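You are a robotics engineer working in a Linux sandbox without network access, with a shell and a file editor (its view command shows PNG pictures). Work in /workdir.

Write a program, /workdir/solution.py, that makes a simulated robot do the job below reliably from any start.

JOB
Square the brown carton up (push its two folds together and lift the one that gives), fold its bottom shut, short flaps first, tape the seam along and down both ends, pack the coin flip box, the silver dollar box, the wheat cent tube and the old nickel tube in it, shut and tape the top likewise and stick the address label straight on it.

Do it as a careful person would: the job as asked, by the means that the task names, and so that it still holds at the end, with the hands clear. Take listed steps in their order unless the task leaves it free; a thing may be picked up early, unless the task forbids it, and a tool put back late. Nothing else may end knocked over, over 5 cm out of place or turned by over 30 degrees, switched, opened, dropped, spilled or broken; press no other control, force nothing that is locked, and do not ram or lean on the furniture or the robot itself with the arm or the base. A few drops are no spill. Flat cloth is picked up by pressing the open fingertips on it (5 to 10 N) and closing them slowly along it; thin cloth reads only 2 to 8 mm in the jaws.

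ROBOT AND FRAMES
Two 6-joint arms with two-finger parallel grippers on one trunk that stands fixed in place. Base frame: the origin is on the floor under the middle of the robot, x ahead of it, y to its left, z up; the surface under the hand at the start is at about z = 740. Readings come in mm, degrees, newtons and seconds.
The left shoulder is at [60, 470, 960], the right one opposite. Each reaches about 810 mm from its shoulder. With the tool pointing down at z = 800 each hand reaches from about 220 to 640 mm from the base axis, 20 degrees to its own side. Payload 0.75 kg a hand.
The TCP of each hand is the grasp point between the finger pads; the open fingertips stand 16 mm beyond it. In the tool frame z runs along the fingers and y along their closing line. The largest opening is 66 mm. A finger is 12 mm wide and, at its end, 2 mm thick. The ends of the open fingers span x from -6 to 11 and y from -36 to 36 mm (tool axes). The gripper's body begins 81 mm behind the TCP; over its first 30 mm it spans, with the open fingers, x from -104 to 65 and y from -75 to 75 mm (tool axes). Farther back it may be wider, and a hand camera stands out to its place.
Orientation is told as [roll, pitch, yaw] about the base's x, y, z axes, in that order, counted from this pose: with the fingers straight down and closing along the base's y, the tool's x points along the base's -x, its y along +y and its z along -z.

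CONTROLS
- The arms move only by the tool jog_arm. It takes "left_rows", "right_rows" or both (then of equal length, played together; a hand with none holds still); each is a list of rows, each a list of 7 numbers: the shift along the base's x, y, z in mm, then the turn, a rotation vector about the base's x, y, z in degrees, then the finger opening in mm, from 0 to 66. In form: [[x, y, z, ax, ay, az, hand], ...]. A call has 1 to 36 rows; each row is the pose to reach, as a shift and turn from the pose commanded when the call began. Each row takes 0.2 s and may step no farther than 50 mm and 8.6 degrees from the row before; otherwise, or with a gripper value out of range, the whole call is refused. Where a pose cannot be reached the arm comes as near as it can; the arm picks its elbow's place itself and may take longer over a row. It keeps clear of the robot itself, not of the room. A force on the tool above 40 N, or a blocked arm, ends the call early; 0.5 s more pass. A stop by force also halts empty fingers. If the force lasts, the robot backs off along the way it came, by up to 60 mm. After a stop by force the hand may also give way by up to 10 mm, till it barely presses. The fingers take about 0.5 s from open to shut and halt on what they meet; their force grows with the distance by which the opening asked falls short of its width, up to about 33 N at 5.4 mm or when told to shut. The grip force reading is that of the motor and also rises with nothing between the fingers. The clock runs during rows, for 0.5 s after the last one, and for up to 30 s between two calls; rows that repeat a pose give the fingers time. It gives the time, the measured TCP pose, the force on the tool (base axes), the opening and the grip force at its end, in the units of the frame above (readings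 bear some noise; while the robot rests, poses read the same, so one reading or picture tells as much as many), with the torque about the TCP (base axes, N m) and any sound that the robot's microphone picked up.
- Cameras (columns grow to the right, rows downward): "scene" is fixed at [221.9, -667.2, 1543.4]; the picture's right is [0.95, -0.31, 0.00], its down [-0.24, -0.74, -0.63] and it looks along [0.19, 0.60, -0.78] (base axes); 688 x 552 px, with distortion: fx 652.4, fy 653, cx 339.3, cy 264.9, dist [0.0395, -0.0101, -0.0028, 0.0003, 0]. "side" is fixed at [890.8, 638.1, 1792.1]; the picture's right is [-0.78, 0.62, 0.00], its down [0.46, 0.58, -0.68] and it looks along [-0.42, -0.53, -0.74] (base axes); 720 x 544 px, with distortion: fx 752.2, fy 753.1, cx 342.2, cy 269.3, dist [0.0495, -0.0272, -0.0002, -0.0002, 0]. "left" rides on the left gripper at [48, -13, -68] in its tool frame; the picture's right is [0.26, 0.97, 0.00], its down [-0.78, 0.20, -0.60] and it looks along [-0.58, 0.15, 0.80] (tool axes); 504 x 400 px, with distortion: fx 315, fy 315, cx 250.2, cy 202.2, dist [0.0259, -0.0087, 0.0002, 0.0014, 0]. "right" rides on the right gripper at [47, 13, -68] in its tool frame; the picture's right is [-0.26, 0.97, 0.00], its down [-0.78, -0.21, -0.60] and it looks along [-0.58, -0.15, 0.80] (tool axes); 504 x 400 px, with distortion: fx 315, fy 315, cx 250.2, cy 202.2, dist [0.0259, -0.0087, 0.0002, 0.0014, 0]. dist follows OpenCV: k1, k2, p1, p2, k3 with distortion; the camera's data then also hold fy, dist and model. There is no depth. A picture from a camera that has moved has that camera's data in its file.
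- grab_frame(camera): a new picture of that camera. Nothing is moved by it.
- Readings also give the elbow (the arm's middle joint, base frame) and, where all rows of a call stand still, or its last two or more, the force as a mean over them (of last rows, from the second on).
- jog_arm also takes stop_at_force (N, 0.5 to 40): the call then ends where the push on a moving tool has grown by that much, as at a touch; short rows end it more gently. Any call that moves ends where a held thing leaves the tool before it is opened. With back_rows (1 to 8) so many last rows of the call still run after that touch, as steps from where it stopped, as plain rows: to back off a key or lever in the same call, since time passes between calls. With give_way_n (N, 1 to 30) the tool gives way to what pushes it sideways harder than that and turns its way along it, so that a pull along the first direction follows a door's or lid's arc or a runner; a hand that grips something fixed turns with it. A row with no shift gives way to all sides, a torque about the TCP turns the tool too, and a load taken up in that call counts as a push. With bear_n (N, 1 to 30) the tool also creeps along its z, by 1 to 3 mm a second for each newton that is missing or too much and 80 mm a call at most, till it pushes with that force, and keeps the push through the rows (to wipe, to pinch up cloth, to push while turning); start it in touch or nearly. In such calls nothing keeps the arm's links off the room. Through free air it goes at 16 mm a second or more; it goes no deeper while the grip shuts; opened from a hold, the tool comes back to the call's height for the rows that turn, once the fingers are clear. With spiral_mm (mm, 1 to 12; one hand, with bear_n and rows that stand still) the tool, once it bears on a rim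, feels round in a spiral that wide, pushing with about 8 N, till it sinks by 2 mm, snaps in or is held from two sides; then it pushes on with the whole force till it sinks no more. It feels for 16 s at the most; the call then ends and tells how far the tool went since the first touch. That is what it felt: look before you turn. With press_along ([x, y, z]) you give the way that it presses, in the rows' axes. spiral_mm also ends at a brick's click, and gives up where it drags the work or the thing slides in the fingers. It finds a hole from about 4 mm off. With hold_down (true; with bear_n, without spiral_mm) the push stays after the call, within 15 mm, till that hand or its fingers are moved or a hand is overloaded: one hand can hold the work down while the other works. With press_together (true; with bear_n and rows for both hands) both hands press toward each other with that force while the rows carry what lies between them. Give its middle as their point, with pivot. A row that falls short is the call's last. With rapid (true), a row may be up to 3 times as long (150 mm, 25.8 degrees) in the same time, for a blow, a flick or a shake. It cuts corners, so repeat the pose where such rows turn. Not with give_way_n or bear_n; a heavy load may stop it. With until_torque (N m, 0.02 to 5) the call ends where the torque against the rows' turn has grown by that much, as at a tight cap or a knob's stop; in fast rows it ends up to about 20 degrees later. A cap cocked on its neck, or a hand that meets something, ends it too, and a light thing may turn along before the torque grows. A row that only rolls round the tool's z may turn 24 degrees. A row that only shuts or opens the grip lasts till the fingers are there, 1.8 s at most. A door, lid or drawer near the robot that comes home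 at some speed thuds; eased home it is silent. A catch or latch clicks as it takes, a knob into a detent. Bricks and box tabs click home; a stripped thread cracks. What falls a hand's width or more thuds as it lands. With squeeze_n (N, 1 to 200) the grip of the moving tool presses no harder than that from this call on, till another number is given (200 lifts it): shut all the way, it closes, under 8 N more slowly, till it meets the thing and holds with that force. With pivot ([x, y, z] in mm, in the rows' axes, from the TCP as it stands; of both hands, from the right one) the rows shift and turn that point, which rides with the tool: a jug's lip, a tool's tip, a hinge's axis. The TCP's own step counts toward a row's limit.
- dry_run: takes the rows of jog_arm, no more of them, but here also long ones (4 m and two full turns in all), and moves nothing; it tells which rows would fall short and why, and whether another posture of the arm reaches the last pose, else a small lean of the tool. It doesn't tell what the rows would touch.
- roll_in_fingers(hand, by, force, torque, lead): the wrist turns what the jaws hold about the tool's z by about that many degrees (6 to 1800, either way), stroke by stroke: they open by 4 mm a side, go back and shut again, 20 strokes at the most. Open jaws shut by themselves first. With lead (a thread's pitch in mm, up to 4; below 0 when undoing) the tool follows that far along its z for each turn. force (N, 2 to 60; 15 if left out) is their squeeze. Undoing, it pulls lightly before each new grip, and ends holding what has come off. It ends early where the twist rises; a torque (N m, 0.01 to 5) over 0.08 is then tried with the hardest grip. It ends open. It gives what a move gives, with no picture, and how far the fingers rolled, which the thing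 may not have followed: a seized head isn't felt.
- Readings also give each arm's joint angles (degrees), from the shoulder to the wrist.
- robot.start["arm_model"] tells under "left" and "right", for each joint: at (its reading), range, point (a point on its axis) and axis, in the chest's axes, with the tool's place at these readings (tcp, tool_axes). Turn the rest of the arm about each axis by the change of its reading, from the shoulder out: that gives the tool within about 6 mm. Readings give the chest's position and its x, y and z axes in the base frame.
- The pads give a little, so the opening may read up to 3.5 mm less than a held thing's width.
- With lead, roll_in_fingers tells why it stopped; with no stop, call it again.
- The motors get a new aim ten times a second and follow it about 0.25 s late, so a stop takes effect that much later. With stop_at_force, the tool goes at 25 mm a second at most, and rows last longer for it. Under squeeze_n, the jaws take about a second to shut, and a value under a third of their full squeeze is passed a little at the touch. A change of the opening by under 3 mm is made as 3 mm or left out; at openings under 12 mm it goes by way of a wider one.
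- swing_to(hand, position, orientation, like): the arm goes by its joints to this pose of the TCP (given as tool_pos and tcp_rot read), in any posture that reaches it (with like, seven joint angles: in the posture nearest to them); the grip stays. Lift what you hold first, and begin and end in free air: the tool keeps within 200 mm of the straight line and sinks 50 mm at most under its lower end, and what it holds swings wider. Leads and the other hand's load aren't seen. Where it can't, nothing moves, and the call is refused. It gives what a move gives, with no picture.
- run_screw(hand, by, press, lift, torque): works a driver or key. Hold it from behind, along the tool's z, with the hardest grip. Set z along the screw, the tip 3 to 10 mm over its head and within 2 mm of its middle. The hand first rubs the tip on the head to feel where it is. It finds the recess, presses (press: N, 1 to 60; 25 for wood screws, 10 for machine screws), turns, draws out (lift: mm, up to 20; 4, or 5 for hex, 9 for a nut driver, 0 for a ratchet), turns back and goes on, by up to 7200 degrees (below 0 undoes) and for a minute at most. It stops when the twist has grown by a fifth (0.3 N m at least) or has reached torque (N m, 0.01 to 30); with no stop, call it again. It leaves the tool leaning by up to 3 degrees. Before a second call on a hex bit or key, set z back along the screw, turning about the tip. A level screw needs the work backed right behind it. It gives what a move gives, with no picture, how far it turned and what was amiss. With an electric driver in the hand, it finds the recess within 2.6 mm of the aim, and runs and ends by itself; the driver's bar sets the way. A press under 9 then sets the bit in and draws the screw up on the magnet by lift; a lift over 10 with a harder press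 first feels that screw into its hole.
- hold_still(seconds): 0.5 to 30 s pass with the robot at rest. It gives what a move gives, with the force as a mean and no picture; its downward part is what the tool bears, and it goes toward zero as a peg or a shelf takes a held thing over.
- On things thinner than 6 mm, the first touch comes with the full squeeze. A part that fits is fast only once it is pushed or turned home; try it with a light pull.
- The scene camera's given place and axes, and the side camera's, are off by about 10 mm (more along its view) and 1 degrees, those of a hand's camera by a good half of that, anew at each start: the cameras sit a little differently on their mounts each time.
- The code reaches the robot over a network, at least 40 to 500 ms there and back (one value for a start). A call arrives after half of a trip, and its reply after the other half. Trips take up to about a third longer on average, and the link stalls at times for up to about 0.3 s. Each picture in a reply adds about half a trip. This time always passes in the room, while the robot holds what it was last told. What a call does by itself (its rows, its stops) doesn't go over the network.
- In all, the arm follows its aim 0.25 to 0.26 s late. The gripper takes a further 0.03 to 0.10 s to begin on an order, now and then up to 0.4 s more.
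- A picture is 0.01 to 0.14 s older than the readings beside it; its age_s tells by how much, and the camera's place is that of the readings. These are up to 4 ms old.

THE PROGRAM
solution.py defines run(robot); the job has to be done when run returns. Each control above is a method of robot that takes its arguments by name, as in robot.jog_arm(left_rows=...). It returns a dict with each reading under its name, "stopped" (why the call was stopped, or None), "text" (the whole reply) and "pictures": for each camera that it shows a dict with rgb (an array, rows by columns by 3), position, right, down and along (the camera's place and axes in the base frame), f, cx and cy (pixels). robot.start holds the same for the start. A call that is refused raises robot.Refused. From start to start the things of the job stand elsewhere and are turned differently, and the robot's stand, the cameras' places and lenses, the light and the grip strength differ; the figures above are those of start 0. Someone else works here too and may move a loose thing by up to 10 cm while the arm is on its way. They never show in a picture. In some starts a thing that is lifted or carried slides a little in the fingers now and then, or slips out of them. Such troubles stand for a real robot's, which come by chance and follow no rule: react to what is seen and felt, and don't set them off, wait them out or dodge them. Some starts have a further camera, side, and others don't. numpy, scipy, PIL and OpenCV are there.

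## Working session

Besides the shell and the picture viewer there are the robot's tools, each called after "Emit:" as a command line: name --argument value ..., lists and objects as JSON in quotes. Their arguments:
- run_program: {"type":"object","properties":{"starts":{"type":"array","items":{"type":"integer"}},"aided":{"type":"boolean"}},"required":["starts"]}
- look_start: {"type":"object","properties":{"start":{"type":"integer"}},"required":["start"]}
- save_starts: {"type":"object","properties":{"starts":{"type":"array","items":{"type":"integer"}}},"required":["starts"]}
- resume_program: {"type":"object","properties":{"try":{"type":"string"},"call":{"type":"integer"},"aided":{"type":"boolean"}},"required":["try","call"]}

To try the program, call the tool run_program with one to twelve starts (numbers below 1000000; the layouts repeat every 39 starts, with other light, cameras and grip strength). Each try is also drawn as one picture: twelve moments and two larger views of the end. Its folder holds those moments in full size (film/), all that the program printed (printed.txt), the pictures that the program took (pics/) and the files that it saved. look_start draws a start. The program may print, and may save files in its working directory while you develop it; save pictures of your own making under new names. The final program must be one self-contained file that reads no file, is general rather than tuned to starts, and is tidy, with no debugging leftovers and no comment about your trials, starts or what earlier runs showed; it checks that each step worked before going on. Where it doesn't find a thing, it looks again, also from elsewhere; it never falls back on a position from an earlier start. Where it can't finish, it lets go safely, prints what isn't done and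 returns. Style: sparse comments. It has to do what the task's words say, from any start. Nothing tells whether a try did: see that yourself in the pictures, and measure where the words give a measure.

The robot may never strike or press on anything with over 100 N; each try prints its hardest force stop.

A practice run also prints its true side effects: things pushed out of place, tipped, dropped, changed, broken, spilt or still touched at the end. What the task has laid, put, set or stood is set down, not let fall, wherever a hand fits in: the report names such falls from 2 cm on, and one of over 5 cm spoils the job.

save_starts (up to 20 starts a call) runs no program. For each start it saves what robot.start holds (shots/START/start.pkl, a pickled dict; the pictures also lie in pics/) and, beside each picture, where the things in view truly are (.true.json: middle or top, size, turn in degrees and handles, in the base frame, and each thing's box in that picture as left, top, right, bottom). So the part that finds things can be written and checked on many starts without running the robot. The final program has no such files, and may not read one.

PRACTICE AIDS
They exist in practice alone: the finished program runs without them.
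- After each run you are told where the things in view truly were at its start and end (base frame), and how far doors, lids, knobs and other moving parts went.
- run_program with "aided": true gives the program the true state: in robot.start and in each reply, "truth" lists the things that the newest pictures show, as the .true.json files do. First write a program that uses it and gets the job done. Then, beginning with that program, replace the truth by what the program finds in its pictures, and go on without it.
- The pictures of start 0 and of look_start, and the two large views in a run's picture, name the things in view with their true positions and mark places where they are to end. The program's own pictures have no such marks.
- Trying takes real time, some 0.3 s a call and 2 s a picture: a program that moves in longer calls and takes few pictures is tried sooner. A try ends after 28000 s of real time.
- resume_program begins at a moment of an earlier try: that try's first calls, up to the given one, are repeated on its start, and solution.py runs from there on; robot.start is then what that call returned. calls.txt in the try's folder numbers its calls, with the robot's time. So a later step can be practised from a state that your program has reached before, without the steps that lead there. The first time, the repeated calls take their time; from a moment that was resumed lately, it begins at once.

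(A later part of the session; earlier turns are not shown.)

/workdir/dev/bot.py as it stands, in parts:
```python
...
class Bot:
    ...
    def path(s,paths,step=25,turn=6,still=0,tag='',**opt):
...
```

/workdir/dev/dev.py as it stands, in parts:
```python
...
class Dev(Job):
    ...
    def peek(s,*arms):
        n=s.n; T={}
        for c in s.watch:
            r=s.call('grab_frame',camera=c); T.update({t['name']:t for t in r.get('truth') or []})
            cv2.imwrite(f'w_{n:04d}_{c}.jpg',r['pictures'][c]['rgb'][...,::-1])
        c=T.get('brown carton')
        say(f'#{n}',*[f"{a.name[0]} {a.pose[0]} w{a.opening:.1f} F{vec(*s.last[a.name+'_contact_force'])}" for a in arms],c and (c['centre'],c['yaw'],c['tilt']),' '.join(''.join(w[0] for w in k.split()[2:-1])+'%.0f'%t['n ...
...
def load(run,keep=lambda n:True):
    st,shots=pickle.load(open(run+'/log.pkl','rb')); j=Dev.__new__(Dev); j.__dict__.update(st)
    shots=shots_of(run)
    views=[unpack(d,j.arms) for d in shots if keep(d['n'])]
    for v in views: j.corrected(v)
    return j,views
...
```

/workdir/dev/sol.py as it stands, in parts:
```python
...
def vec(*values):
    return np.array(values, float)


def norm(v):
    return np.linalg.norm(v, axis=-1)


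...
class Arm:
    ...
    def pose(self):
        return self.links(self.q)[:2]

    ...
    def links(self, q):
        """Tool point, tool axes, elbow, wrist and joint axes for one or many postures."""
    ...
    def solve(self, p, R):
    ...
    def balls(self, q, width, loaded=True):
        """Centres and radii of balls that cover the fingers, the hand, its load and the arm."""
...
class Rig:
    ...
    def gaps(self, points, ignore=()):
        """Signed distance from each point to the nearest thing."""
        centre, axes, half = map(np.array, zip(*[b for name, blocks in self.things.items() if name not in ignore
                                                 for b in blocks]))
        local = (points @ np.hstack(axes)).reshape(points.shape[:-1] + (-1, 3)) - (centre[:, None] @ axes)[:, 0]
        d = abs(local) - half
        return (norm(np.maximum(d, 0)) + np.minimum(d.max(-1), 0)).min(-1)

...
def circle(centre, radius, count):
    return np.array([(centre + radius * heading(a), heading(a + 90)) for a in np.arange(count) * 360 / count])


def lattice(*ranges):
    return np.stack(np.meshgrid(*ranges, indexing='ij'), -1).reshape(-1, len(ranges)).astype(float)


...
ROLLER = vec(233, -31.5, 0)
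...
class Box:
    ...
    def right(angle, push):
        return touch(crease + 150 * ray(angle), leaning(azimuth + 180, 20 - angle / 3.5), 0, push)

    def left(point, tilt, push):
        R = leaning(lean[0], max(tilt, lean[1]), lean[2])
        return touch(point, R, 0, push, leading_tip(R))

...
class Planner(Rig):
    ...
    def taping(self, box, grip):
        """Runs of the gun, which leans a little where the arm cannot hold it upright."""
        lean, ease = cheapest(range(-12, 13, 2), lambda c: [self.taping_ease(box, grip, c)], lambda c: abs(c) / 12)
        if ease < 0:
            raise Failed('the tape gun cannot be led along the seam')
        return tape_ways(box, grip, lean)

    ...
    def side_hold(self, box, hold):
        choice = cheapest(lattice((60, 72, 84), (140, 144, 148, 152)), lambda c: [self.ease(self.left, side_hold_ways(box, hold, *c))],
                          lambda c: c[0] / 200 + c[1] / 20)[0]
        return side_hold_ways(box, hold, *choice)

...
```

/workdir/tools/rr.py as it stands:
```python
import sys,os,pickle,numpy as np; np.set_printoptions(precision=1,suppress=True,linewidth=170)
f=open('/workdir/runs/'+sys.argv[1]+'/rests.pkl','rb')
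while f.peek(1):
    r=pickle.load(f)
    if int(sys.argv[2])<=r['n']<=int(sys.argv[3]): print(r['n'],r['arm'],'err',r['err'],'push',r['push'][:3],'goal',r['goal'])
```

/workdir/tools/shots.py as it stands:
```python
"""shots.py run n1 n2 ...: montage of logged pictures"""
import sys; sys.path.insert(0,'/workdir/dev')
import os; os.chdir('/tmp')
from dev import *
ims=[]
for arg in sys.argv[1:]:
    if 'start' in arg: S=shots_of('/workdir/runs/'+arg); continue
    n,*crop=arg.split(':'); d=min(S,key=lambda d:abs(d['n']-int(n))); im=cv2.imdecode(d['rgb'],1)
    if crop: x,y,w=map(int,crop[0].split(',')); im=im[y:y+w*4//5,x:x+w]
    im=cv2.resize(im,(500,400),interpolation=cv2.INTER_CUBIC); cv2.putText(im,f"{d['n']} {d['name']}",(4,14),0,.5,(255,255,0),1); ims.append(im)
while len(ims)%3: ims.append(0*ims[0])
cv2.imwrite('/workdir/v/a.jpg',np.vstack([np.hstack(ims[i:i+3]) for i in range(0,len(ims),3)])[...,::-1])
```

```bash
cd /workdir && cat > /tmp/t4.py <<'E'
import sys,glob; sys.path.insert(0,'/workdir/dev')
import os; os.chdir('/tmp')
from dev import *
j,V=load('/workdir/runs/118_start197',lambda n:False)
rows=[]
for r in sorted(glob.glob('/workdir/runs/*_start*')):
    if not os.path.exists(r+'/rests.pkl'): continue
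    f=open(r+'/rests.pkl','rb')
    while f.peek(1):
        d=pickle.load(f); a=j.right if d['arm']=='right' else j.left
        q=d['goal']; 
        p,R,e,wr,_=a.links(q)
        if wr[0]<260 and wr[2]<960:
            c,rad=a.balls(q,44,False); g=(j.gaps(c[:-5],[n for n in j.things if n!='room'])-rad[:-5]); s=a.links(d['sent'])[3]
            rows.append((g.min(),g.argmin(),r[14:],d['n'],d['arm'],wr,s,q,d['err']))
for x in sorted(rows,key=lambda x:x[0])[:32]: print('%.0f'%x[0],*x[1:])
E
python3 /tmp/t4.py; grep -n "body" runs/*/out.txt | cut -c1-200 | head
```

```text
-4 16 118_start197 100 right [ 104.1 -285.8  928.7] [ 103.5 -284.   931.4] [  76.5   18.2  154.4 -130.7   75.    84. ] [0.4 0.2 0.2]
-2 21 073_start0 84 right [108.9 -71.6 890.8] [101.1 -66.5 895.6] [ 83.   41.3 106.8 -70.5 101.7  60.2] [-0.8  0.8  0.9]
1 21 113_start149 126 right [ 234.8 -482.7  944.3] [ 234.8 -477.7  943.9] [  -4.2   12.5  157.6   87.2   18.  -149.9] [ 1.  -0.1  1.8]
2 21 113_start149 125 right [ 234.8 -482.7  945.3] [ 235.3 -477.7  945.7] [  -4.2   12.2  157.6   86.2   18.  -148.9] [0.7 0.2 1.1]
6 21 093_start42 87 right [ 114.7 -119.3  890.9] [ 114.7 -118.5  893.3] [ 81.1  37.1 118.  -73.9  97.3  66.2] [ 0.3 -0.3  0.9]
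6 21 093_start42 88 right [ 114.7 -119.3  890.9] [ 114.7 -118.5  893.3] [ 81.1  37.1 118.  -73.9  97.3  66.2] [0.4 0.3 2.3]
7 21 113_start149 83 right [ 240.7 -472.   944.3] [ 240.4 -466.8  943.9] [  -0.6   12.9  156.5   87.7   17.5 -147.4] [-0.5  0.9  1.7]
7 21 113_start149 82 right [ 240.7 -472.   945.3] [ 240.9 -466.8  945.8] [  -0.6   12.5  156.5   86.8   17.5 -146.3] [-0.9  1.   1.1]
9 16 118_start197 99 right [ 118.8 -283.3  890.3] [ 118.7 -281.1  891.3] [  72.5   29.9  151.2 -135.8   90.8   90.8] [-17.8  -3.3   3.3]
10 16 098_start49 87 right [ 123.2 -239.7  891.1] [ 130.5 -238.7  892.1] [  74.6   30.2  142.9 -136.9   85.    85.3] [-2.  -0.4 -0.6]
10 16 098_start49 88 right [ 123.2 -239.7  891.1] [ 130.5 -238.7  892.1] [  74.6   30.2  142.9 -136.9   85.    85.3] [-1.8  0.4  0.6]
11 16 106_start100 87 right [ 122.  -152.5  889.1] [ 125.  -149.6  893.1] [  78.9   35.   125.1 -128.8   77.2   74.6] [-0.  -0.6 -0.4]
11 16 106_start100 88 right [ 122.  -152.5  889.1] [ 125.  -149.6  893.1] [  78.9   35.   125.1 -128.8   77.2   74.6] [0.1 0.7 1.6]
12 21 100_start56 87 right [134.9 -74.9 889.8] [134.5 -72.  894.2] [ 79.3  41.6 106.6 -65.  104.7  61.4] [-0.1 -1.2  0.4]
12 21 100_start56 88 right [134.9 -74.9 889.8] [134.5 -72.  894.2] [ 79.3  41.6 106.6 -65.  104.7  61.4] [-0.2 -0.9  1.6]
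14 16 100_start100 87 right [ 124.9 -150.1  889.5] [ 128.2 -147.1  893.4] [  78.5   35.2  124.4 -129.    76.8   74.3] [ 1.4 -0.3 -0.1]
14 16 100_start100 88 right [ 124.9 -150.1  889.5] [ 128.2 -147.1  893.4] [  78.5   35.2  124.4 -129.    76.8   74.3] [0.5 0.9 1.4]
14 16 106_start132 75 right [ 137.8 -209.8  889.2] [ 140.  -208.7  890.9] [  73.4   32.   136.1 -145.9   80.1   83.4] [-1.  -1.3  0.7]
14 16 106_start132 76 right [ 137.8 -209.8  889.2] [ 140.  -208.7  890.9] [  73.4   32.   136.1 -145.9   80.1   83.4] [-1.1 -0.5  2.1]
15 16 098_start80 87 right [ 126.7 -282.4  891.1] [ 127.  -280.5  892.5] [  70.4   29.6  150.6 -139.2   90.2   90.2] [-1.2 -1.4  0.2]
15 16 098_start80 88 right [ 126.7 -282.4  891.1] [ 127.  -280.5  892.5] [  70.4   29.6  150.6 -139.2   90.2   90.2] [-1.2 -1.4  0.7]
15 16 072_start0 94 right [ 128.3 -315.4  888.9] [ 126.4 -312.   889.2] [  66.2   30.9  156.1 -144.4   95.2   93.9] [-0.4  1.9  3.5]
16 21 113_start149 127 right [ 247.7 -460.2  950.1] [ 249.3 -453.8  951.3] [   3.    11.5  155.1   82.7   16.8 -137.9] [-0.6  1.2 -0.4]
16 28 098_start61 87 right [ 130.9 -162.3  888.9] [ 134.1 -159.5  892.2] [  77.    34.6  126.7 -132.5   77.1   76.3] [-1.3 -1.4 -0.3]
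16 28 098_start61 88 right [ 130.9 -162.3  888.9] [ 134.1 -159.5  892.2] [  77.    34.6  126.7 -132.5   77.1   76.3] [-1.2 -0.2  1.2]
16 17 113_start149 347 right [211.3  49.8 944.2] [197.7  54.3 950.3] [ 73.8  54.   64.6 -25.8  70.1 115.4] [1.1 1.3 2.7]
16 17 113_start149 348 right [211.3  49.8 944.2] [197.4  53.  947.6] [ 73.8  54.   64.6 -25.8  70.1 115.4] [-0.1 -1.6 -2.2]
16 17 113_start149 349 right [211.3  49.8 944.2] [197.5  53.9 955. ] [ 73.8  54.   64.6 -25.8  70.1 115.4] [-1.1 -1.6 -2.7]
16 17 113_start149 350 right [211.3  49.8 944.2] [197.9  54.9 962.6] [ 73.8  54.   64.6 -25.8  70.1 115.4] [-0.5 -1.  -2.1]
16 17 113_start149 351 right [211.3  49.8 944.2] [197.9  54.9 962.6] [ 73.8  54.   64.6 -25.8  70.1 115.4] [ 0.3 -0.2 -1.2]
16 16 072_start0 88 right [ 128.3 -313.9  890.8] [ 126.3 -309.7  891.1] [  66.4   30.2  156.  -143.9   95.    93.7] [-2.   1.2  3.8]
16 28 072_start0 90 right [ 129.8 -314.6  889.1] [ 128.2 -310.5  889.3] [  65.8   30.8  155.9 -144.3   94.9   94. ] [-3.   2.5  2.4]
runs/085_start7/out.txt:72:#398 TEXT left hand out of reach, approached as far as the arm can: row 20 (row 20: the arm would meet the robot's body; short by 17.0 mm and 3.0 degrees)
runs/085_start7/out.txt:75:#412 TEXT left hand out of reach, approached as far as the arm can: row 20 (row 20: the arm would meet the robot's body; short by 17.0 mm and 3.0 degrees)
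runs/085_start7/out.txt:78:#426 TEXT left hand out of reach, approached as far as the arm can: row 20 (row 20: the arm would meet the robot's body; short by 17.0 mm and 3.0 degrees)
runs/118_start197/out.txt:19:#99 TEXT right hand out of reach, approached as far as the arm can: row 4 (row 4: the arm would meet the robot's body; short by 9.0 mm and 5.0 degrees)
```

```bash
cd /workdir && grep -n "#529" runs/118_start181/out.txt | cut -c1-400; python3 tools/rr.py 118_start181 500 535; ls runs/118_start181/film; sed -n 520,545p runs/118_start181/calls.txt; python3 tools/shots.py 118_start181 507 508 509 522 523 539 540 541 542
```

```text
80:#525 Fl29   heard 1 0 [-3.4  1.2 -2.8]   heard 3 0 [ 3.4 -2.1  2.8]   heard 7 0 [3.4 0.9 0. ] #528 Fl32 #529 STOP stopped in row 35 (left hand): the force on the tool passed its limit at 40 N (the readings are from after the stop); the commanded pose is now the me
500 left err [ 1.4  3.1 -1.8] push [0. 0. 0.] goal [-55.6  40.6  68.4 -12.4  31.8   9.7]
501 left err [11.4  8.7  2.4] push [  0.   0. -18.] goal [-65.4  44.4  69.6   9.2  26.4 -13.1]
502 right err [-0.  -1.5 -1.6] push [0. 0. 0.] goal [ 36.   -3.2 117.2  -2.4  46.1   6.4]
503 right err [ 0.6 -1.3  0.4] push [0. 0. 0.] goal [ 36.   -3.2 117.2  -2.4  46.1   6.4]
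504 right err [ 0.8  0.1 -1.5] push [0. 0. 0.] goal [ 28.1 -23.6 110.4   7.5  82.5 -35.3]
506 right err [ 0.4 -1.3  0.3] push [0. 0. 0.] goal [ 62.9 -17.6 105.4  -9.   82.8  44.2]
510 right err [-0.5 -0.6  1.7] push [0. 0. 0.] goal [-20.8  -5.4 128.8   0.   56.6 153.1]
511 right err [-1.2 -0.2  0.1] push [0. 0. 0.] goal [-20.8  -5.4 128.8   0.   56.6 153.1]
515 right err [2.1 0.3 0.5] push [0. 0. 0.] goal [-20.3  16.  135.1   0.   28.8 152.7]
516 right err [ 0.9  0.4 -0.8] push [0. 0. 0.] goal [-20.3  16.  135.1   0.   28.8 152.7]
517 right err [-1.  -0.2 -1.9] push [0.  0.  2.7] goal [-15.    6.6 115.3   0.   58.1 158. ]
518 right err [-0.7  0.1 -1.8] push [0.  0.  2.7] goal [-15.    6.6 115.3   0.   58.1 158. ]
519 right err [ 1.  -0.2 -4.8] push [0.  0.  3.8] goal [-15.    1.5 109.1   0.   69.4 158. ]
520 right err [ 0.9  0.  -3.8] push [0. 0. 0.] goal [-15.  -4. 105.   0.  79.   0.]
521 right err [-2.3  0.1 -5.5] push [0. 0. 0.] goal [-16.3  16.   91.4  56.9  71.2 -53. ]
522 right err [-1.9 -0.  -5.1] push [0. 0. 0.] goal [-16.3  16.   91.4  56.9  71.2 -53. ]
524 right err [-2.4  2.2 -0.7] push [0.  0.  3.8] goal [-18.7  29.9  97.2  68.   69.2 -67.4]
525 right err [ 0.  -2.7 -1.2] push [-3.7  5.9  3.8] goal [-15.9  26.3 103.7  70.6  66.1 -69.6]
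526 right err [0.3 0.1 0.4] push [ 0.   0.  -2.2] goal [ -4.2   2.6 112.2  58.1  50.3 -59.4]
527 right err [-1.  -0.1 -1.7] push [-0.5  0.8 -2.2] goal [ 19.9  -9.2 123.2  48.9  30.6 -38.8]
528 left err [0.1 3.1 2.4] push [  0.   0. -18.] goal [-50.6  55.5  49.  -39.1  51.3  65.7]
529 right err [ 27.1 -28.6  -4.1] push [-0.5  0.8 -1.5] goal [ 73.    4.2 102.6 -51.   55.3  56.6]
530 left err [0.7 2.7 2.6] push [  0.   0. -18.] goal [-50.6  55.5  49.  -39.1  51.3  65.7]
531 right err [-1.1  0.1 -0.6] push [0. 0. 0.] goal [ 67.2   1.8 105.7 -48.7  51.5  56.7]
532 right err [-2.  -0.4  3.4] push [0. 0. 0.] goal [ 70.1  -3.2  96.  -42.8  63.9  46.7]
534 right err [-0.5  0.1  0.2] push [0. 0. 0.] goal [ -17.  -27.  116.   13.   70. -110.]
535 right err [-1.2 -0.2 -0.3] push [0. 0. 0.] goal [ -17.  -27.  116.   13.   70. -110.]
00_0s.png
01_123s.png
02_365s.png
03_595s.png
04_764s.png
05_879s.png
06_983s.png
07_1066s.png
08_1223s.png
09_1312s.png
10_1427s.png
11_1452s.png
520 1086.1 s jog_arm
521 1088.8 s jog_arm
522 1089.8 s jog_arm
523 1089.9 s grab_frame
524 1092.7 s jog_arm
525 1095.5 s jog_arm
526 1103.1 s jog_arm
527 1109.4 s jog_arm
528 1116.0 s jog_arm
529 1123.7 s jog_arm
530 1124.7 s jog_arm
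531 1126.1 s jog_arm
532 1127.8 s jog_arm
533 1128.6 s swing_to
534 1133.6 s jog_arm
535 1135.2 s jog_arm
536 1137.9 s jog_arm
537 1141.3 s jog_arm
538 1141.4 s grab_frame
539 1146.1 s jog_arm
540 1146.2 s grab_frame
541 1146.4 s grab_frame
542 1146.6 s grab_frame
543 1151.8 s jog_arm
544 1152.0 s grab_frame
545 1158.7 s jog_arm
```

View /workdir/v/a.jpg

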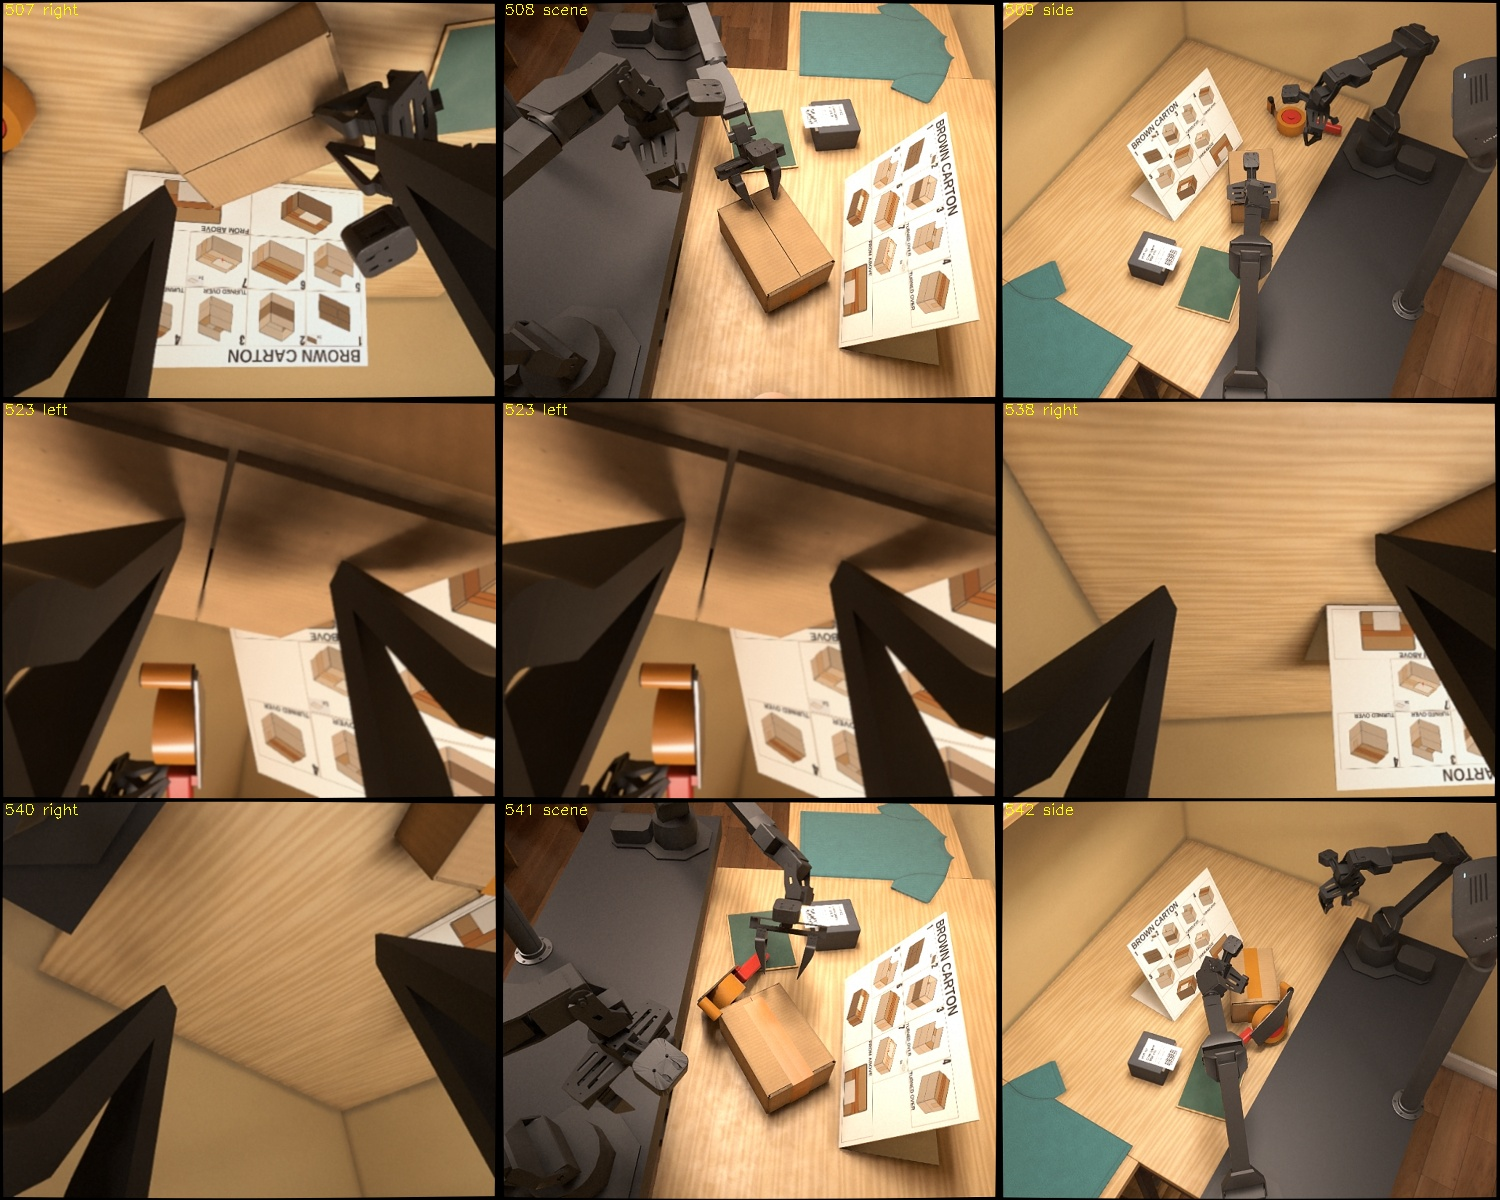

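```bash
cd /workdir && cat > /tmp/t5.py <<'E'
import sys,glob; sys.path.insert(0,'/workdir/dev')
import os; os.chdir('/tmp')
from dev import *
for f in sorted(glob.glob('/workdir/runs/11[138]_start*/st_t*.pkl')):
    j=Dev.__new__(Dev); j.__dict__.update(pickle.load(open(f,'rb')))
    grip=j.tape_args[0]; box=j.box
    try: runs=j.taping(box,grip)
    except Exception as e: print(f,e); continue
    side=j.side_hold(box,j.left.way)[-1]; ql=j.left.solve(side.p,side.R); cl,rl=j.left.balls(ql,13)
    out=[]
    pts=np.vstack([lattice(range(-55,74,10),(-10,10),(-14,14)),circle(vec(128,24,25),55,24)[:,0],circle(vec(128,24,-25),55,24)[:,0],circle(ROLLER+25*Z,13,8)[:,0],circle(ROLLER-25*Z,13,8)[:,0]])
    g=[];h=[]
    for w in runs[4]+runs[5]+runs[6]+runs[7][:3]:
        G=w.R@grip.R.T; P=w.p+(pts-grip.p)@G.T
        g.append((norm(P[:,None]-cl)-rl).min())
        q=j.right.solve(w.p,w.R); c,r=j.right.balls(q,22,False); h.append((norm(c[:,None]-cl)-rl-r[:,None]).min())
    print(f[14:-4],box.height,'gun-left %.0f at %d'%(min(g),np.argmin(g)),'hand-left %.0f at %d'%(min(h),np.argmin(h)),j.box.pose[:3],ql)
E
python3 /tmp/t5.py; grep -h "STOP" runs/1[01]*/out.txt | cut -c1-140 | sed 's/#[0-9]* Fl[0-9]*//g' | grep -v "held thing\|left the tool" | head -20; cat runs/118_start181/out.txt | cut -c1-200 | sed -n 12,58p
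```

```text
111_start138/st_t198 912.0 gun-left 22 at 17 hand-left 61 at 1 [ 432.9 -156.3  124.1] [-42.4  47.1  57.8 -56.9  51.9  81.2]
111_start138/st_t472 838.0 gun-left 9 at 17 hand-left 38 at 1 [ 444.5 -162.   128. ] [-45.6  55.5  49.  -38.8  50.7  64.9]
111_start140/st_t192 912.0 gun-left 22 at 17 hand-left 56 at 13 [ 428.8 -160.4  126.5] [-43.7  44.9  61.8 -57.6  47.9  80.8]
111_start140/st_t448 838.0 gun-left 9 at 17 hand-left 36 at 1 [ 431.  -158.7  127. ] [-46.1  53.   54.  -40.2  49.1  67.4]
111_start141/st_t200 912.0 gun-left 22 at 17 hand-left 52 at 5 [ 430.1 -181.3  122.1] [-43.9  53.4  45.5 -53.5  55.6  75.6]
111_start141/st_t433 838.0 gun-left 9 at 3 hand-left 35 at 1 [ 427.5 -172.1  121.8] [-45.8  56.2  47.6 -40.3  55.   70. ]
111_start142/st_t212 912.0 gun-left 21 at 17 hand-left 63 at 13 [ 373.3 -168.2  120.6] [-46.7  42.2  67.  -59.8  48.9  85.4]
111_start142/st_t515 838.0 gun-left 9 at 17 hand-left 38 at 1 [ 378.5 -194.2  122.4] [-51.3  54.5  51.  -39.2  49.9  65.6]
111_start142/st_t605 838.0 gun-left 9 at 17 hand-left 38 at 1 [ 386.6 -198.4  120.4] [-50.4  59.   42.1 -38.1  55.1  64.9]
111_start143/st_t217 912.0 gun-left 21 at 4 hand-left 55 at 13 [ 453.4 -192.5  124.4] [-43.5  54.9  42.8 -52.2  54.9  72.9]
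111_start143/st_t483 838.0 gun-left 9 at 17 hand-left 37 at 1 [ 435.3 -161.5  128.2] [-46.3  53.4  53.1 -39.5  48.7  65.7]
111_start144/st_t186 912.0 gun-left 22 at 17 hand-left 59 at 13 [ 405.5 -191.7  124.1] [-47.   48.4  55.2 -55.1  48.8  76.6]
111_start144/st_t441 838.0 gun-left 9 at 17 hand-left 39 at 1 [ 397.1 -189.8  122.3] [-49.5  57.2  45.7 -38.6  53.1  65.4]
111_start145/st_t184 912.0 gun-left 22 at 17 hand-left 57 at 13 [ 436.9 -168.1  126.8] [-43.7  47.4  57.1 -55.9  48.8  78.1]
111_start146/st_t187 912.0 gun-left 22 at 17 hand-left 62 at 1 [ 435.4 -168.8  125.3] [-43.5  48.6  54.8 -55.5  50.9  78.2]
111_start146/st_t445 838.0 gun-left 9 at 17 hand-left 39 at 1 [ 429.5 -163.7  127.9] [-46.8  53.   53.9 -39.7  48.2  65.8]
111_start147/st_t195 912.0 gun-left 21 at 17 hand-left 56 at 5 [ 454.1 -181.   122.5] [-42.1  54.8  42.9 -53.1  57.5  75.4]
111_start147/st_t513 838.0 gun-left 9 at 17 hand-left 40 at 1 [ 430.6 -156.6  132.1] [-47.4  49.1  61.6 -40.1  42.4  64.3]
113_start148/st_t193 912.0 gun-left 22 at 17 hand-left 61 at 1 [ 425.4 -161.2  124.6] [-43.4  46.1  59.6 -57.2  50.2  81.2]
113_start149/st_t253 912.0 gun-left 22 at 17 hand-left 54 at 5 [ 426.9 -177.9  121.3] [-43.7  52.9  46.6 -54.   56.1  76.8]
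113_start150/st_t190 912.0 gun-left 22 at 17 hand-left 60 at 13 [ 422.8 -147.3  125.4] [-42.7  42.8  65.8 -59.3  48.5  84.3]
113_start151/st_t211 912.0 gun-left 22 at 17 hand-left 61 at 13 [ 433.8 -155.1  127.2] [-43.1  44.4  62.9 -58.   47.5  81.3]
113_start152/st_t185 912.0 gun-left 20 at 17 hand-left 76 at 13 [ 432.7 -138.5  122.8] [-40.7  45.3  61.1 -58.3  53.4  84.8]
113_start153/st_t216 912.0 gun-left 22 at 17 hand-left 58 at 13 [ 431.  -160.9  127.5] [-43.8  44.6  62.4 -57.6  46.8  80.4]
113_start154/st_t203 912.0 gun-left 21 at 17 hand-left 65 at 13 [ 423.2 -152.6  124.9] [-43.   44.1  63.4 -58.5  49.3  83.2]
113_start161/st_t192 912.0 gun-left 22 at 17 hand-left 58 at 13 [ 422.6 -154.8  124.3] [-43.   44.8  62.  -58.1  50.1  82.8]
118_start168/st_t254 912.0 gun-left 21 at 17 hand-left 56 at 5 [ 435.  -171.5  122.1] [-42.9  52.4  47.6 -54.2  55.8  77.3]
118_start168/st_t558 838.0 gun-left 9 at 17 hand-left 38 at 1 [ 447.8 -172.1  127.6] [-46.   58.9  42.2 -37.2  53.4  62.3]
118_start176/st_t192 912.0 gun-left 22 at 17 hand-left 60 at 13 [ 435.6 -139.4  128.6] [-42.1  41.3  68.6 -60.1  45.8  84.2]
118_start176/st_t485 838.0 gun-left 9 at 17 hand-left 38 at 1 [ 431.6 -144.6  128.8] [-45.5  49.3  61.1 -41.9  45.7  69.3]
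118_start181/st_t194 912.0 gun-left 22 at 17 hand-left 60 at 13 [ 379.  -186.6  121.8] [-48.   45.1  61.6 -57.6  48.2  80.9]
118_start181/st_t523 838.0 gun-left 9 at 17 hand-left 35 at 1 [ 384.5 -192.7  122.1] [-50.6  55.5  49.  -39.1  51.3  65.7]
118_start186/st_t178 912.0 gun-left 22 at 17 hand-left 55 at 13 [ 425.7 -149.8  124.6] [-42.5  44.3  63.  -58.5  50.   83.5]
118_start186/st_t463 838.0 gun-left 9 at 17 hand-left 36 at 1 [ 430.5 -162.3  127. ] [-46.4  53.6  52.8 -39.8  49.4  66.6]
118_start191/st_t193 912.0 gun-left 22 at 17 hand-left 59 at 13 [ 430.8 -138.5  126.7] [-41.8  41.8  67.7 -60.   47.7  85.1]
118_start191/st_t481 838.0 gun-left 9 at 17 hand-left 38 at 1 [ 431.4 -142.   125.5] [-44.5  51.2  57.5 -42.1  49.8  71.8]
118_start196/st_t206 912.0 gun-left 22 at 17 hand-left 60 at 13 [ 440.7 -184.4  125.5] [-44.3  52.6  47.1 -52.9  52.2  73.6]
118_start196/st_t503 838.0 gun-left 9 at 17 hand-left 36 at 1 [ 448.4 -187.3  126.5] [-46.4  56.   48.1 -38.8  51.5  65.3]
118_start204/st_t201 912.0 gun-left 21 at 4 hand-left 53 at 13 [ 436.3 -185.9  122.2] [-43.6  52.   48.4 -54.3  54.9  77.1]
118_start204/st_t473 838.0 gun-left 9 at 3 hand-left 36 at 1 [ 430.8 -177.4  122.5] [-46.1  57.5  45.1 -39.5  55.3  68.1]
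  buckle [15. 18. 42.] 4 real 4.8 #73 STOP stopped in row 10 (right hand): the arm was blocked (hand on something outside); the commanded po
#225 STOP stopped in row 23 (right hand): the arm was blocked; the commanded pose is now the measured one
  buckle [  0.  18. -42.] 4 real 4.5 #73 STOP stopped in row 9 (right hand): the arm was blocked; the commanded pose is now the measured one
  buckle [  0.  18. -42.] 4 real 3.1 #103 STOP stopped in row 9 (right hand): the arm was blocked; the commanded pose is now the measured on
  buckle [  30.   36. -102.] 4 real 3.2 #158 STOP stopped in row 8 (right hand): the arm was blocked (hand on something outside); the comman
  buckle [ -0.  18. -42.] 4 real 0.3 #188 STOP stopped in row 8 (right hand): the arm was blocked; the commanded pose is now the measured on
  buckle [30. 18. 42.] 4 real 4.6 #230 STOP stopped in row 8 (right hand): the arm was blocked (hand on something outside); the commanded po
  buckle [  0.  18. -42.] 4 real 2.1 #260 STOP stopped in row 8 (right hand): the arm was blocked; the commanded pose is now the measured on
#82 STOP stopped in row 2 (right hand): the arm was blocked; the commanded pose is now the measured one
  heard 1 0 [-1.2  0.4 -2.1]   heard 3 0 [ 3.7 -1.9  1.1]   heard 6 0 [ 3.8 -0.1  1.2]   heard 12 0 [ 4.5 -1.  -4.8]   heard 14 0 [-0.6 -1.8
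#635 STOP stopped in row 6 (right hand): the force on the tool passed its limit at 44 N (the readings are from after the stop); the commande
#607 STOP stopped in row 7 (right hand): the force on the tool passed its limit at 42 N (the readings are from after the stop); the commande
#241 STOP stopped in row 9 (left hand): the force on the tool passed its limit at 40 N (the readings are from after the stop); the commanded
   heard 1 0 [-3.4  1.2 -2.8]   heard 3 0 [ 3.4 -2.1  2.8]   heard 7 0 [3.4 0.9 0. ]  #529 STOP stopped in row 35 (left ha
#53 carton [ 376.8 -193.4 -105.8] m20 err [ 1.2 -3.9 -0.8] 
#60 carton [ 376.9 -203.  -103.6] m21 err [ 0.7 -4.  -0.6] 
#68 carton [ 376.6 -202.5 -103.6] m19 err [ 0.5 -3.4 -0.6] 
  buckle [ -0.  18. -42.] 4 real 3.0   opened [-20.2 -85.9 123.3] [1.2 0.3 2.3]
#82 sleeve [ 397.3 -123.4 -104.6   81.8] true m19 ([395.0, -120.0, 742.0], -104.0, 0) 81.8 98.2 81.8
#99 box [ 388.2 -193.3  122.    98.    -1.1   -1.9   -1.3   -3.7] m23 true l0(-7,-2,0) r0(-4,-6,0) n-0(-4,-2,0) f0(-6,-7,0)
SAVED 1 call 99 t 237.2 == 1 square_up done, real 190
#119 box [ 383.3 -183.2  123.2   92.9   -2.5   62.7   -3.    -3.5] m25 true l-0(-7,-2,0) r64(-3,-5,0) n-1(-4,-2,0) f0(-6,-5,0)
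#131 box [ 383.9 -181.9  122.5   91.1   61.4   61.3   -1.7   -3.5] m26 true l63(-7,-1,0) r64(-3,-6,0) n-1(-5,-1,0) f-0(-4,-5,0)
#135 STOP stopped in row 6 (right hand): the held thing left the tool; the commanded pose is now the measured one
#142 box [ 387.1 -192.2  122.6   92.3   60.3  101.7   -3.4   -3.5] m27 true l63(-7,-1,0) r104(-3,-5,0) n-1(-4,-2,0) f-0(-6,-5,0)
#146 STOP stopped in row 6 (right hand): the held thing left the tool; the commanded pose is now the measured one
#153 box [ 379.9 -183.   123.    92.4   82.8   84.4   -0.9   -3.5] m27 true l84(-8,-2,0) r86(-4,-5,0) n-1(-4,-3,0) f-0(-7,-6,0)
#180 box [ 379.  -186.6  121.8   92.6   83.7   86.7   86.5   83.5] m26 true l90(-10,-4,0) r90(-6,-6,0) n90(-6,-3,0) f90(-10,-7,0)
#185 gun [ 263.1 -578.1    6.2    1. ] m41 err [-5.9 -4.1 -0.8] 
  grip r 22.0 9.6N   grip r 21.8 31.3N   gun in hand [-11.1  47.6] 35.199028
   true gun tilt (92, 0)
SAVED t194 call 194 t 438.0 
  heard 1 0 [-0.5  1.  -1.7]   heard 3 0 [-4.7 -2.8  1.6]   heard 7 0 [4.7 0.4 0.9]   heard 12 0 [ 5.6 -1.  -3. ]   heard 13 0 [ 0.1 -2.1 -0.9]   heard 13 1 [ 1.4 -1.6  1.2] #213 gun [ 270.9 -575.7   
#220 box [ 378.5 -183.4  121.3   93.6   90.    90.    90.    90. ] m31 true l90(-7,-1,0) r90(-3,-6,0) n90(-1,-1,0) f90(-9,-6,0)
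  tape [27. 21. 22. 20.]
  tape [84. 85. 86. 85. 85. 87. 86. 87. 86. 85. 87. 88. 87. 85. 85. 84. 86. 85. 83. 83. 83.]
  tape [66. 64. 62. 64.]
SAVED 2 call 220 t 530.6 == 2 close done, real 332
#235 roll 2 [ 382.8 -189.   121.8   89.6    0.3   -4.5    1.    -3.3] m26 true l0(-5,-2,0) r0(-2,-6,0) n1(-1,-2,0) f0(-6,-6,0)
SAVED 3 call 235 t 578.9 == 3 turn_over done, real 45
#240 old nickel tube [337.2 178.2  11.7 747.5  85.   28.   28. ] m33 err [ 5.2 -3.8 -1.3 -0.5] 
#244 old nickel tube [336.8 177.8  11.8 746.3  85.   28.   28. ] m35 err [ 4.8 -4.2 -1.2 -1.7] 
  grip l 27.5 31.6N #258 old nickel tube [305.1   5.5   0.1 738.4  85.   28.   28. ] m38 err [ 7.1 -3.5 -0.9 -1.6] 
#262 old nickel tube [303.3   5.4  -0.4 740.4  85.   28.   28. ] m34 err [ 5.3 -3.6 -1.4  0.4] 
  grip r 27.5 32.3N   check box [ 383.  -190.9  122.6   90.5    3.1    0.6    2.5   -3.5] 24.440098
  shows old nickel tube [np.int64(99)]
#280 wheat cent tube [325.4 238.5  10.8 745.6  85.   28.   28. ] m43 err [ 7.4 -2.5 -2.2 -2.4] 
#284 wheat cent tube [325.2 238.6  11.4 745.8  85.   28.   28. ] m51 err [ 7.2 -2.4 -1.6 -2.2] 
  grip l 27.4 32.3N #299 wheat cent tube [297.4   4.   -0.4 737.5  85.   28.   28. ] m35 err [ 6.4 -4.  -0.4 -2.5] 
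#303 wheat cent tube [296.4   4.6  -0.5 740.3  85.   28.   28. ] m35 err [ 5.4 -3.4 -0.5  0.3] 
  grip r 27.4 32.4N   check box [ 383.9 -186.6  122.7   91.8    0.7    1.2    1.1   -3.9] 24.219753
  shows wheat cent tube [np.int64(66)]
#322 coin flip box [395.1 106.6 101.4 748.3  70.   54.   40. ] m42 err [ 3.1 -3.4 -0.6  0.3] 
#326 coin flip box [395.6 106.5 101.1 747.7  70.   54.   40. ] m42 err [ 3.6 -3.5 -0.9 -0.3] 
  grip l 52.6 31.9N #340 coin flip box [390.6  95.8  60.  750.2  70.   54.   40. ] m41 err [ 4.6 -4.2 -1.   2.2] 
#344 coin flip box [390.5  96.3  59.9 750.2  70.   54.   40. ] m33 err [ 4.5 -3.7 -1.1  2.2] 
  grip r 52.3 31.6N #347 STOP stopped in row 6 (right hand): the held thing left the tool; the commanded pose is now the measured one
  TROUBLE pack_good the load has slipped out of the fingers
#360 box [ 382.7 -188.8  121.3   88.5   -0.3   -4.6    0.1   -5.7] m24 true l0(-5,-1,0) r0(-1,-7,0) n1(-1,-2,0) f-1(-5,-6,0)
  shows coin flip box [np.int64(0)]
#368 coin flip box [399.2 110.3  56.3 745.5  70.   54.   40. ] m40 err [ 6.2 -5.7 -0.7 -2.5] 
```

```bash
cd /workdir && for f in runs/*/out.txt; do grep -B1 "slipped out" $f | grep -v "^--" | grep -v "raise\|sol\.\|Slipped" | sed 's/#[0-9]* F[lr][0-9]* //g' | cut -c1-170 | sed "s|^|$(echo $f | cut -d/ -f2) |"; done | head -60; grep -h "gun in hand" runs/1[01]*/out.txt | sed 's/.*gun in hand//' | tr '\n' ' ' | cut -c1-2500
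```

```text
091_start47   grip r 27.6 33.0N #298 STOP stopped in row 4 (right hand): the held thing left the tool; the commanded pose is now the measured one
091_start47   TROUBLE pack_good the load has slipped out of the fingers
100_start100   grip r 22.1 10.6N #184 STOP stopped in row 12 (right hand): the held thing left the tool; the commanded pose is now the measured one
100_start100   TROUBLE present_gun the load has slipped out of the fingers
106_start137   grip r 22.0 10.2N #185 STOP stopped in row 14 (right hand): the held thing left the tool; the commanded pose is now the measured one
106_start137   TROUBLE present_gun the load has slipped out of the fingers
111_start142   grip r 27.5 23.4N #308 STOP stopped in row 5 (right hand): the held thing left the tool; the commanded pose is now the measured one
111_start142   TROUBLE pack_good the load has slipped out of the fingers
111_start142   grip r 22.0 10.7N #560 STOP stopped in row 14 (right hand): the held thing left the tool; the commanded pose is now the measured one
111_start142   TROUBLE present_gun the load has slipped out of the fingers
111_start145   heard 1 0 [-1.2  0.4 -2.1]   heard 3 0 [ 3.7 -1.9  1.1]   heard 6 0 [ 3.8 -0.1  1.2]   heard 12 0 [ 4.5 -1.  -4.8]   heard 14 0 [-0.6 -1.8 -2.9]   heard 14 1 [ 2.7 -0.9
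111_start145   TROUBLE put_gun_back the load has slipped out of the fingers
113_start148   grip r 27.5 32.9N #339 STOP stopped in row 5 (right hand): the held thing left the tool; the commanded pose is now the measured one
113_start148   TROUBLE pack_good the load has slipped out of the fingers
113_start154   grip l 27.4 33.5N #362 STOP stopped in row 5 (left hand): the held thing left the tool; the commanded pose is now the measured one
113_start154   TROUBLE pack_good the load has slipped out of the fingers
113_start154   grip l 27.5 33.3N #431 STOP stopped in row 5 (left hand): the held thing left the tool; the commanded pose is now the measured one
113_start154   TROUBLE pack_good the load has slipped out of the fingers
118_start181   grip r 52.3 31.6N #347 STOP stopped in row 6 (right hand): the held thing left the tool; the commanded pose is now the measured one
118_start181   TROUBLE pack_good the load has slipped out of the fingers
118_start181   heard 1 0 [-3.4  1.2 -2.8]   heard 3 0 [ 3.4 -2.1  2.8]   heard 7 0 [3.4 0.9 0. ] #529 STOP stopped in row 35 (left hand): the force on the tool passed its limit at 40 
118_start181   TROUBLE the load has slipped out of the fingers
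 [-5.3 45.5] 33.741463  [-7.9 44.2] 36.306602  [-5.2 44.1] 37.8436  [-12.   50.9] 36.28169  [-5.7 46.2] 37.273743  [-5.1 44.3] 46.737705  [-7.2 48.6] 37.398106  [-6.9 49.7] 36.94366  [-8.4 42.9] 34.67619  [-7.4 44.7] 37.122448  [-8.3 46.8] 37.051643  [-9.5 44.2] 33.422535  [-10.7  43.3] 37.112675  [-10.6  47.9] 38.212265  [-9.7 41.5] 40.17371  [-7.  44.2] 38.915092  [-8.9 45.7] 36.882076  [-10.4  47.6] 38.787735  [-9.9 44.3] 34.404877  [-13.2  46.1] 35.625  [-10.6  43.5] 38.164318  [-9.7 43.6] 38.037735  [-7.3 42.6] 39.910797  [-14.6  48.1] 38.06103  [-13.2  48. ] 37.518867  [-11.9  42.4] 44.257355  [-12.4  47.5] 37.98122  [-10.8  47.3] 37.523365  [-9.9 43.3] 37.73709  [-5.6 43.8] 40.67136  [-11.   43.1] 43.689392  [-10.3  42.3] 38.849766  [-12.5  41.2] 38.063725  [-10.   41.7] 39.457943  [-4.8 44.4] 38.943127  [-5.4 43.5] 40.04762  [-11.6  46.9] 36.617924  [-7.7 42.6] 39.840374  [-8.  43.4] 37.570755  [-9.4 42.3] 40.471962  [-8.7 49.1] 37.59155  [-11.2  48.2] 38.792454  [-6.6 49.6] 38.82629  [-9.1 45. ] 37.5  [-9.6 45.8] 46.515152  [-7.  44.5] 35.322273  [-13.3  48.1] 39.051888  [-10.1  47.4] 37.621494  [-13.7  48.8] 35.897198  [-12.2  47.5] 38.01402  [-13.   46.3] 37.868546  [-11.9  43.9] 37.018406  [-11.  44.] 35.457546  [-12.4  47.5] 36.830986  [-13.2  43.3] 38.450703  [-8.2 42.7] 38.957546  [-11.3  45. ] 37.333332  [-8.1 43.6] 36.142857  [-9.4 47.8] 36.02439  [-7.5 49.5] 40.23832  [-10.8  42.5] 36.20283  [-8.9 45.1] 35.822968  [-11.1  47.6] 35.199028  [-1.  44.2] 33.288136  [-4.1 42.9] 35.731133  [-4.5 43.8] 36.67453  [-10.2  43.9] 37.056602  [-8.7 43.7] 38.78744  [-10.8  46. ] 33.227272  [-10.3  48.8] 34.444443  [-7.9 42.8] 40.805756  [-9.1 43.4] 41.873135 
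```

```bash
cd /workdir && python3 tools/shots.py 118_start181 541:230,200,260 542:270,180,220 547:230,200,260 544 546 553 554 555 551; python3 - <<'E'
import pickle
f=open('/workdir/runs/118_start181/rests.pkl','rb')
while f.peek(1):
    d=pickle.load(f)
    if 524<=d['n']<=531: print(d['n'],d['arm'],d['rows'],d['held'],(d['read']+d['offset']-d['goal']).round(1))
E
```

```text
524 right None 9 [ 0.1 -0.3  0.8  0.3 -0.1 -0.7]
525 right rip 9 [-0.3  0.2 -0.  -0.   0.  -1. ]
526 right rip, rip 9 [-0.1 -0.   0.2  0.5 -0.1  1.3]
527 right rip, rip, rip, rip 9 [-0.2  0.1  0.3  0.9  0.2  0.2]
528 left None 0 [ 0.4 -0.4  0.4 -0.6  0.7  0.2]
529 right rip, rip, rip, snap 9 [-5.8 -2.5  3.1  2.3 -3.8  0.1]
530 left None 0 [ 0.4 -0.9  1.7 -1.8 -0.6  1.4]
531 right None 0 [ 0.1 -0.2  0.4 -0.1 -0.4  0.5]
```

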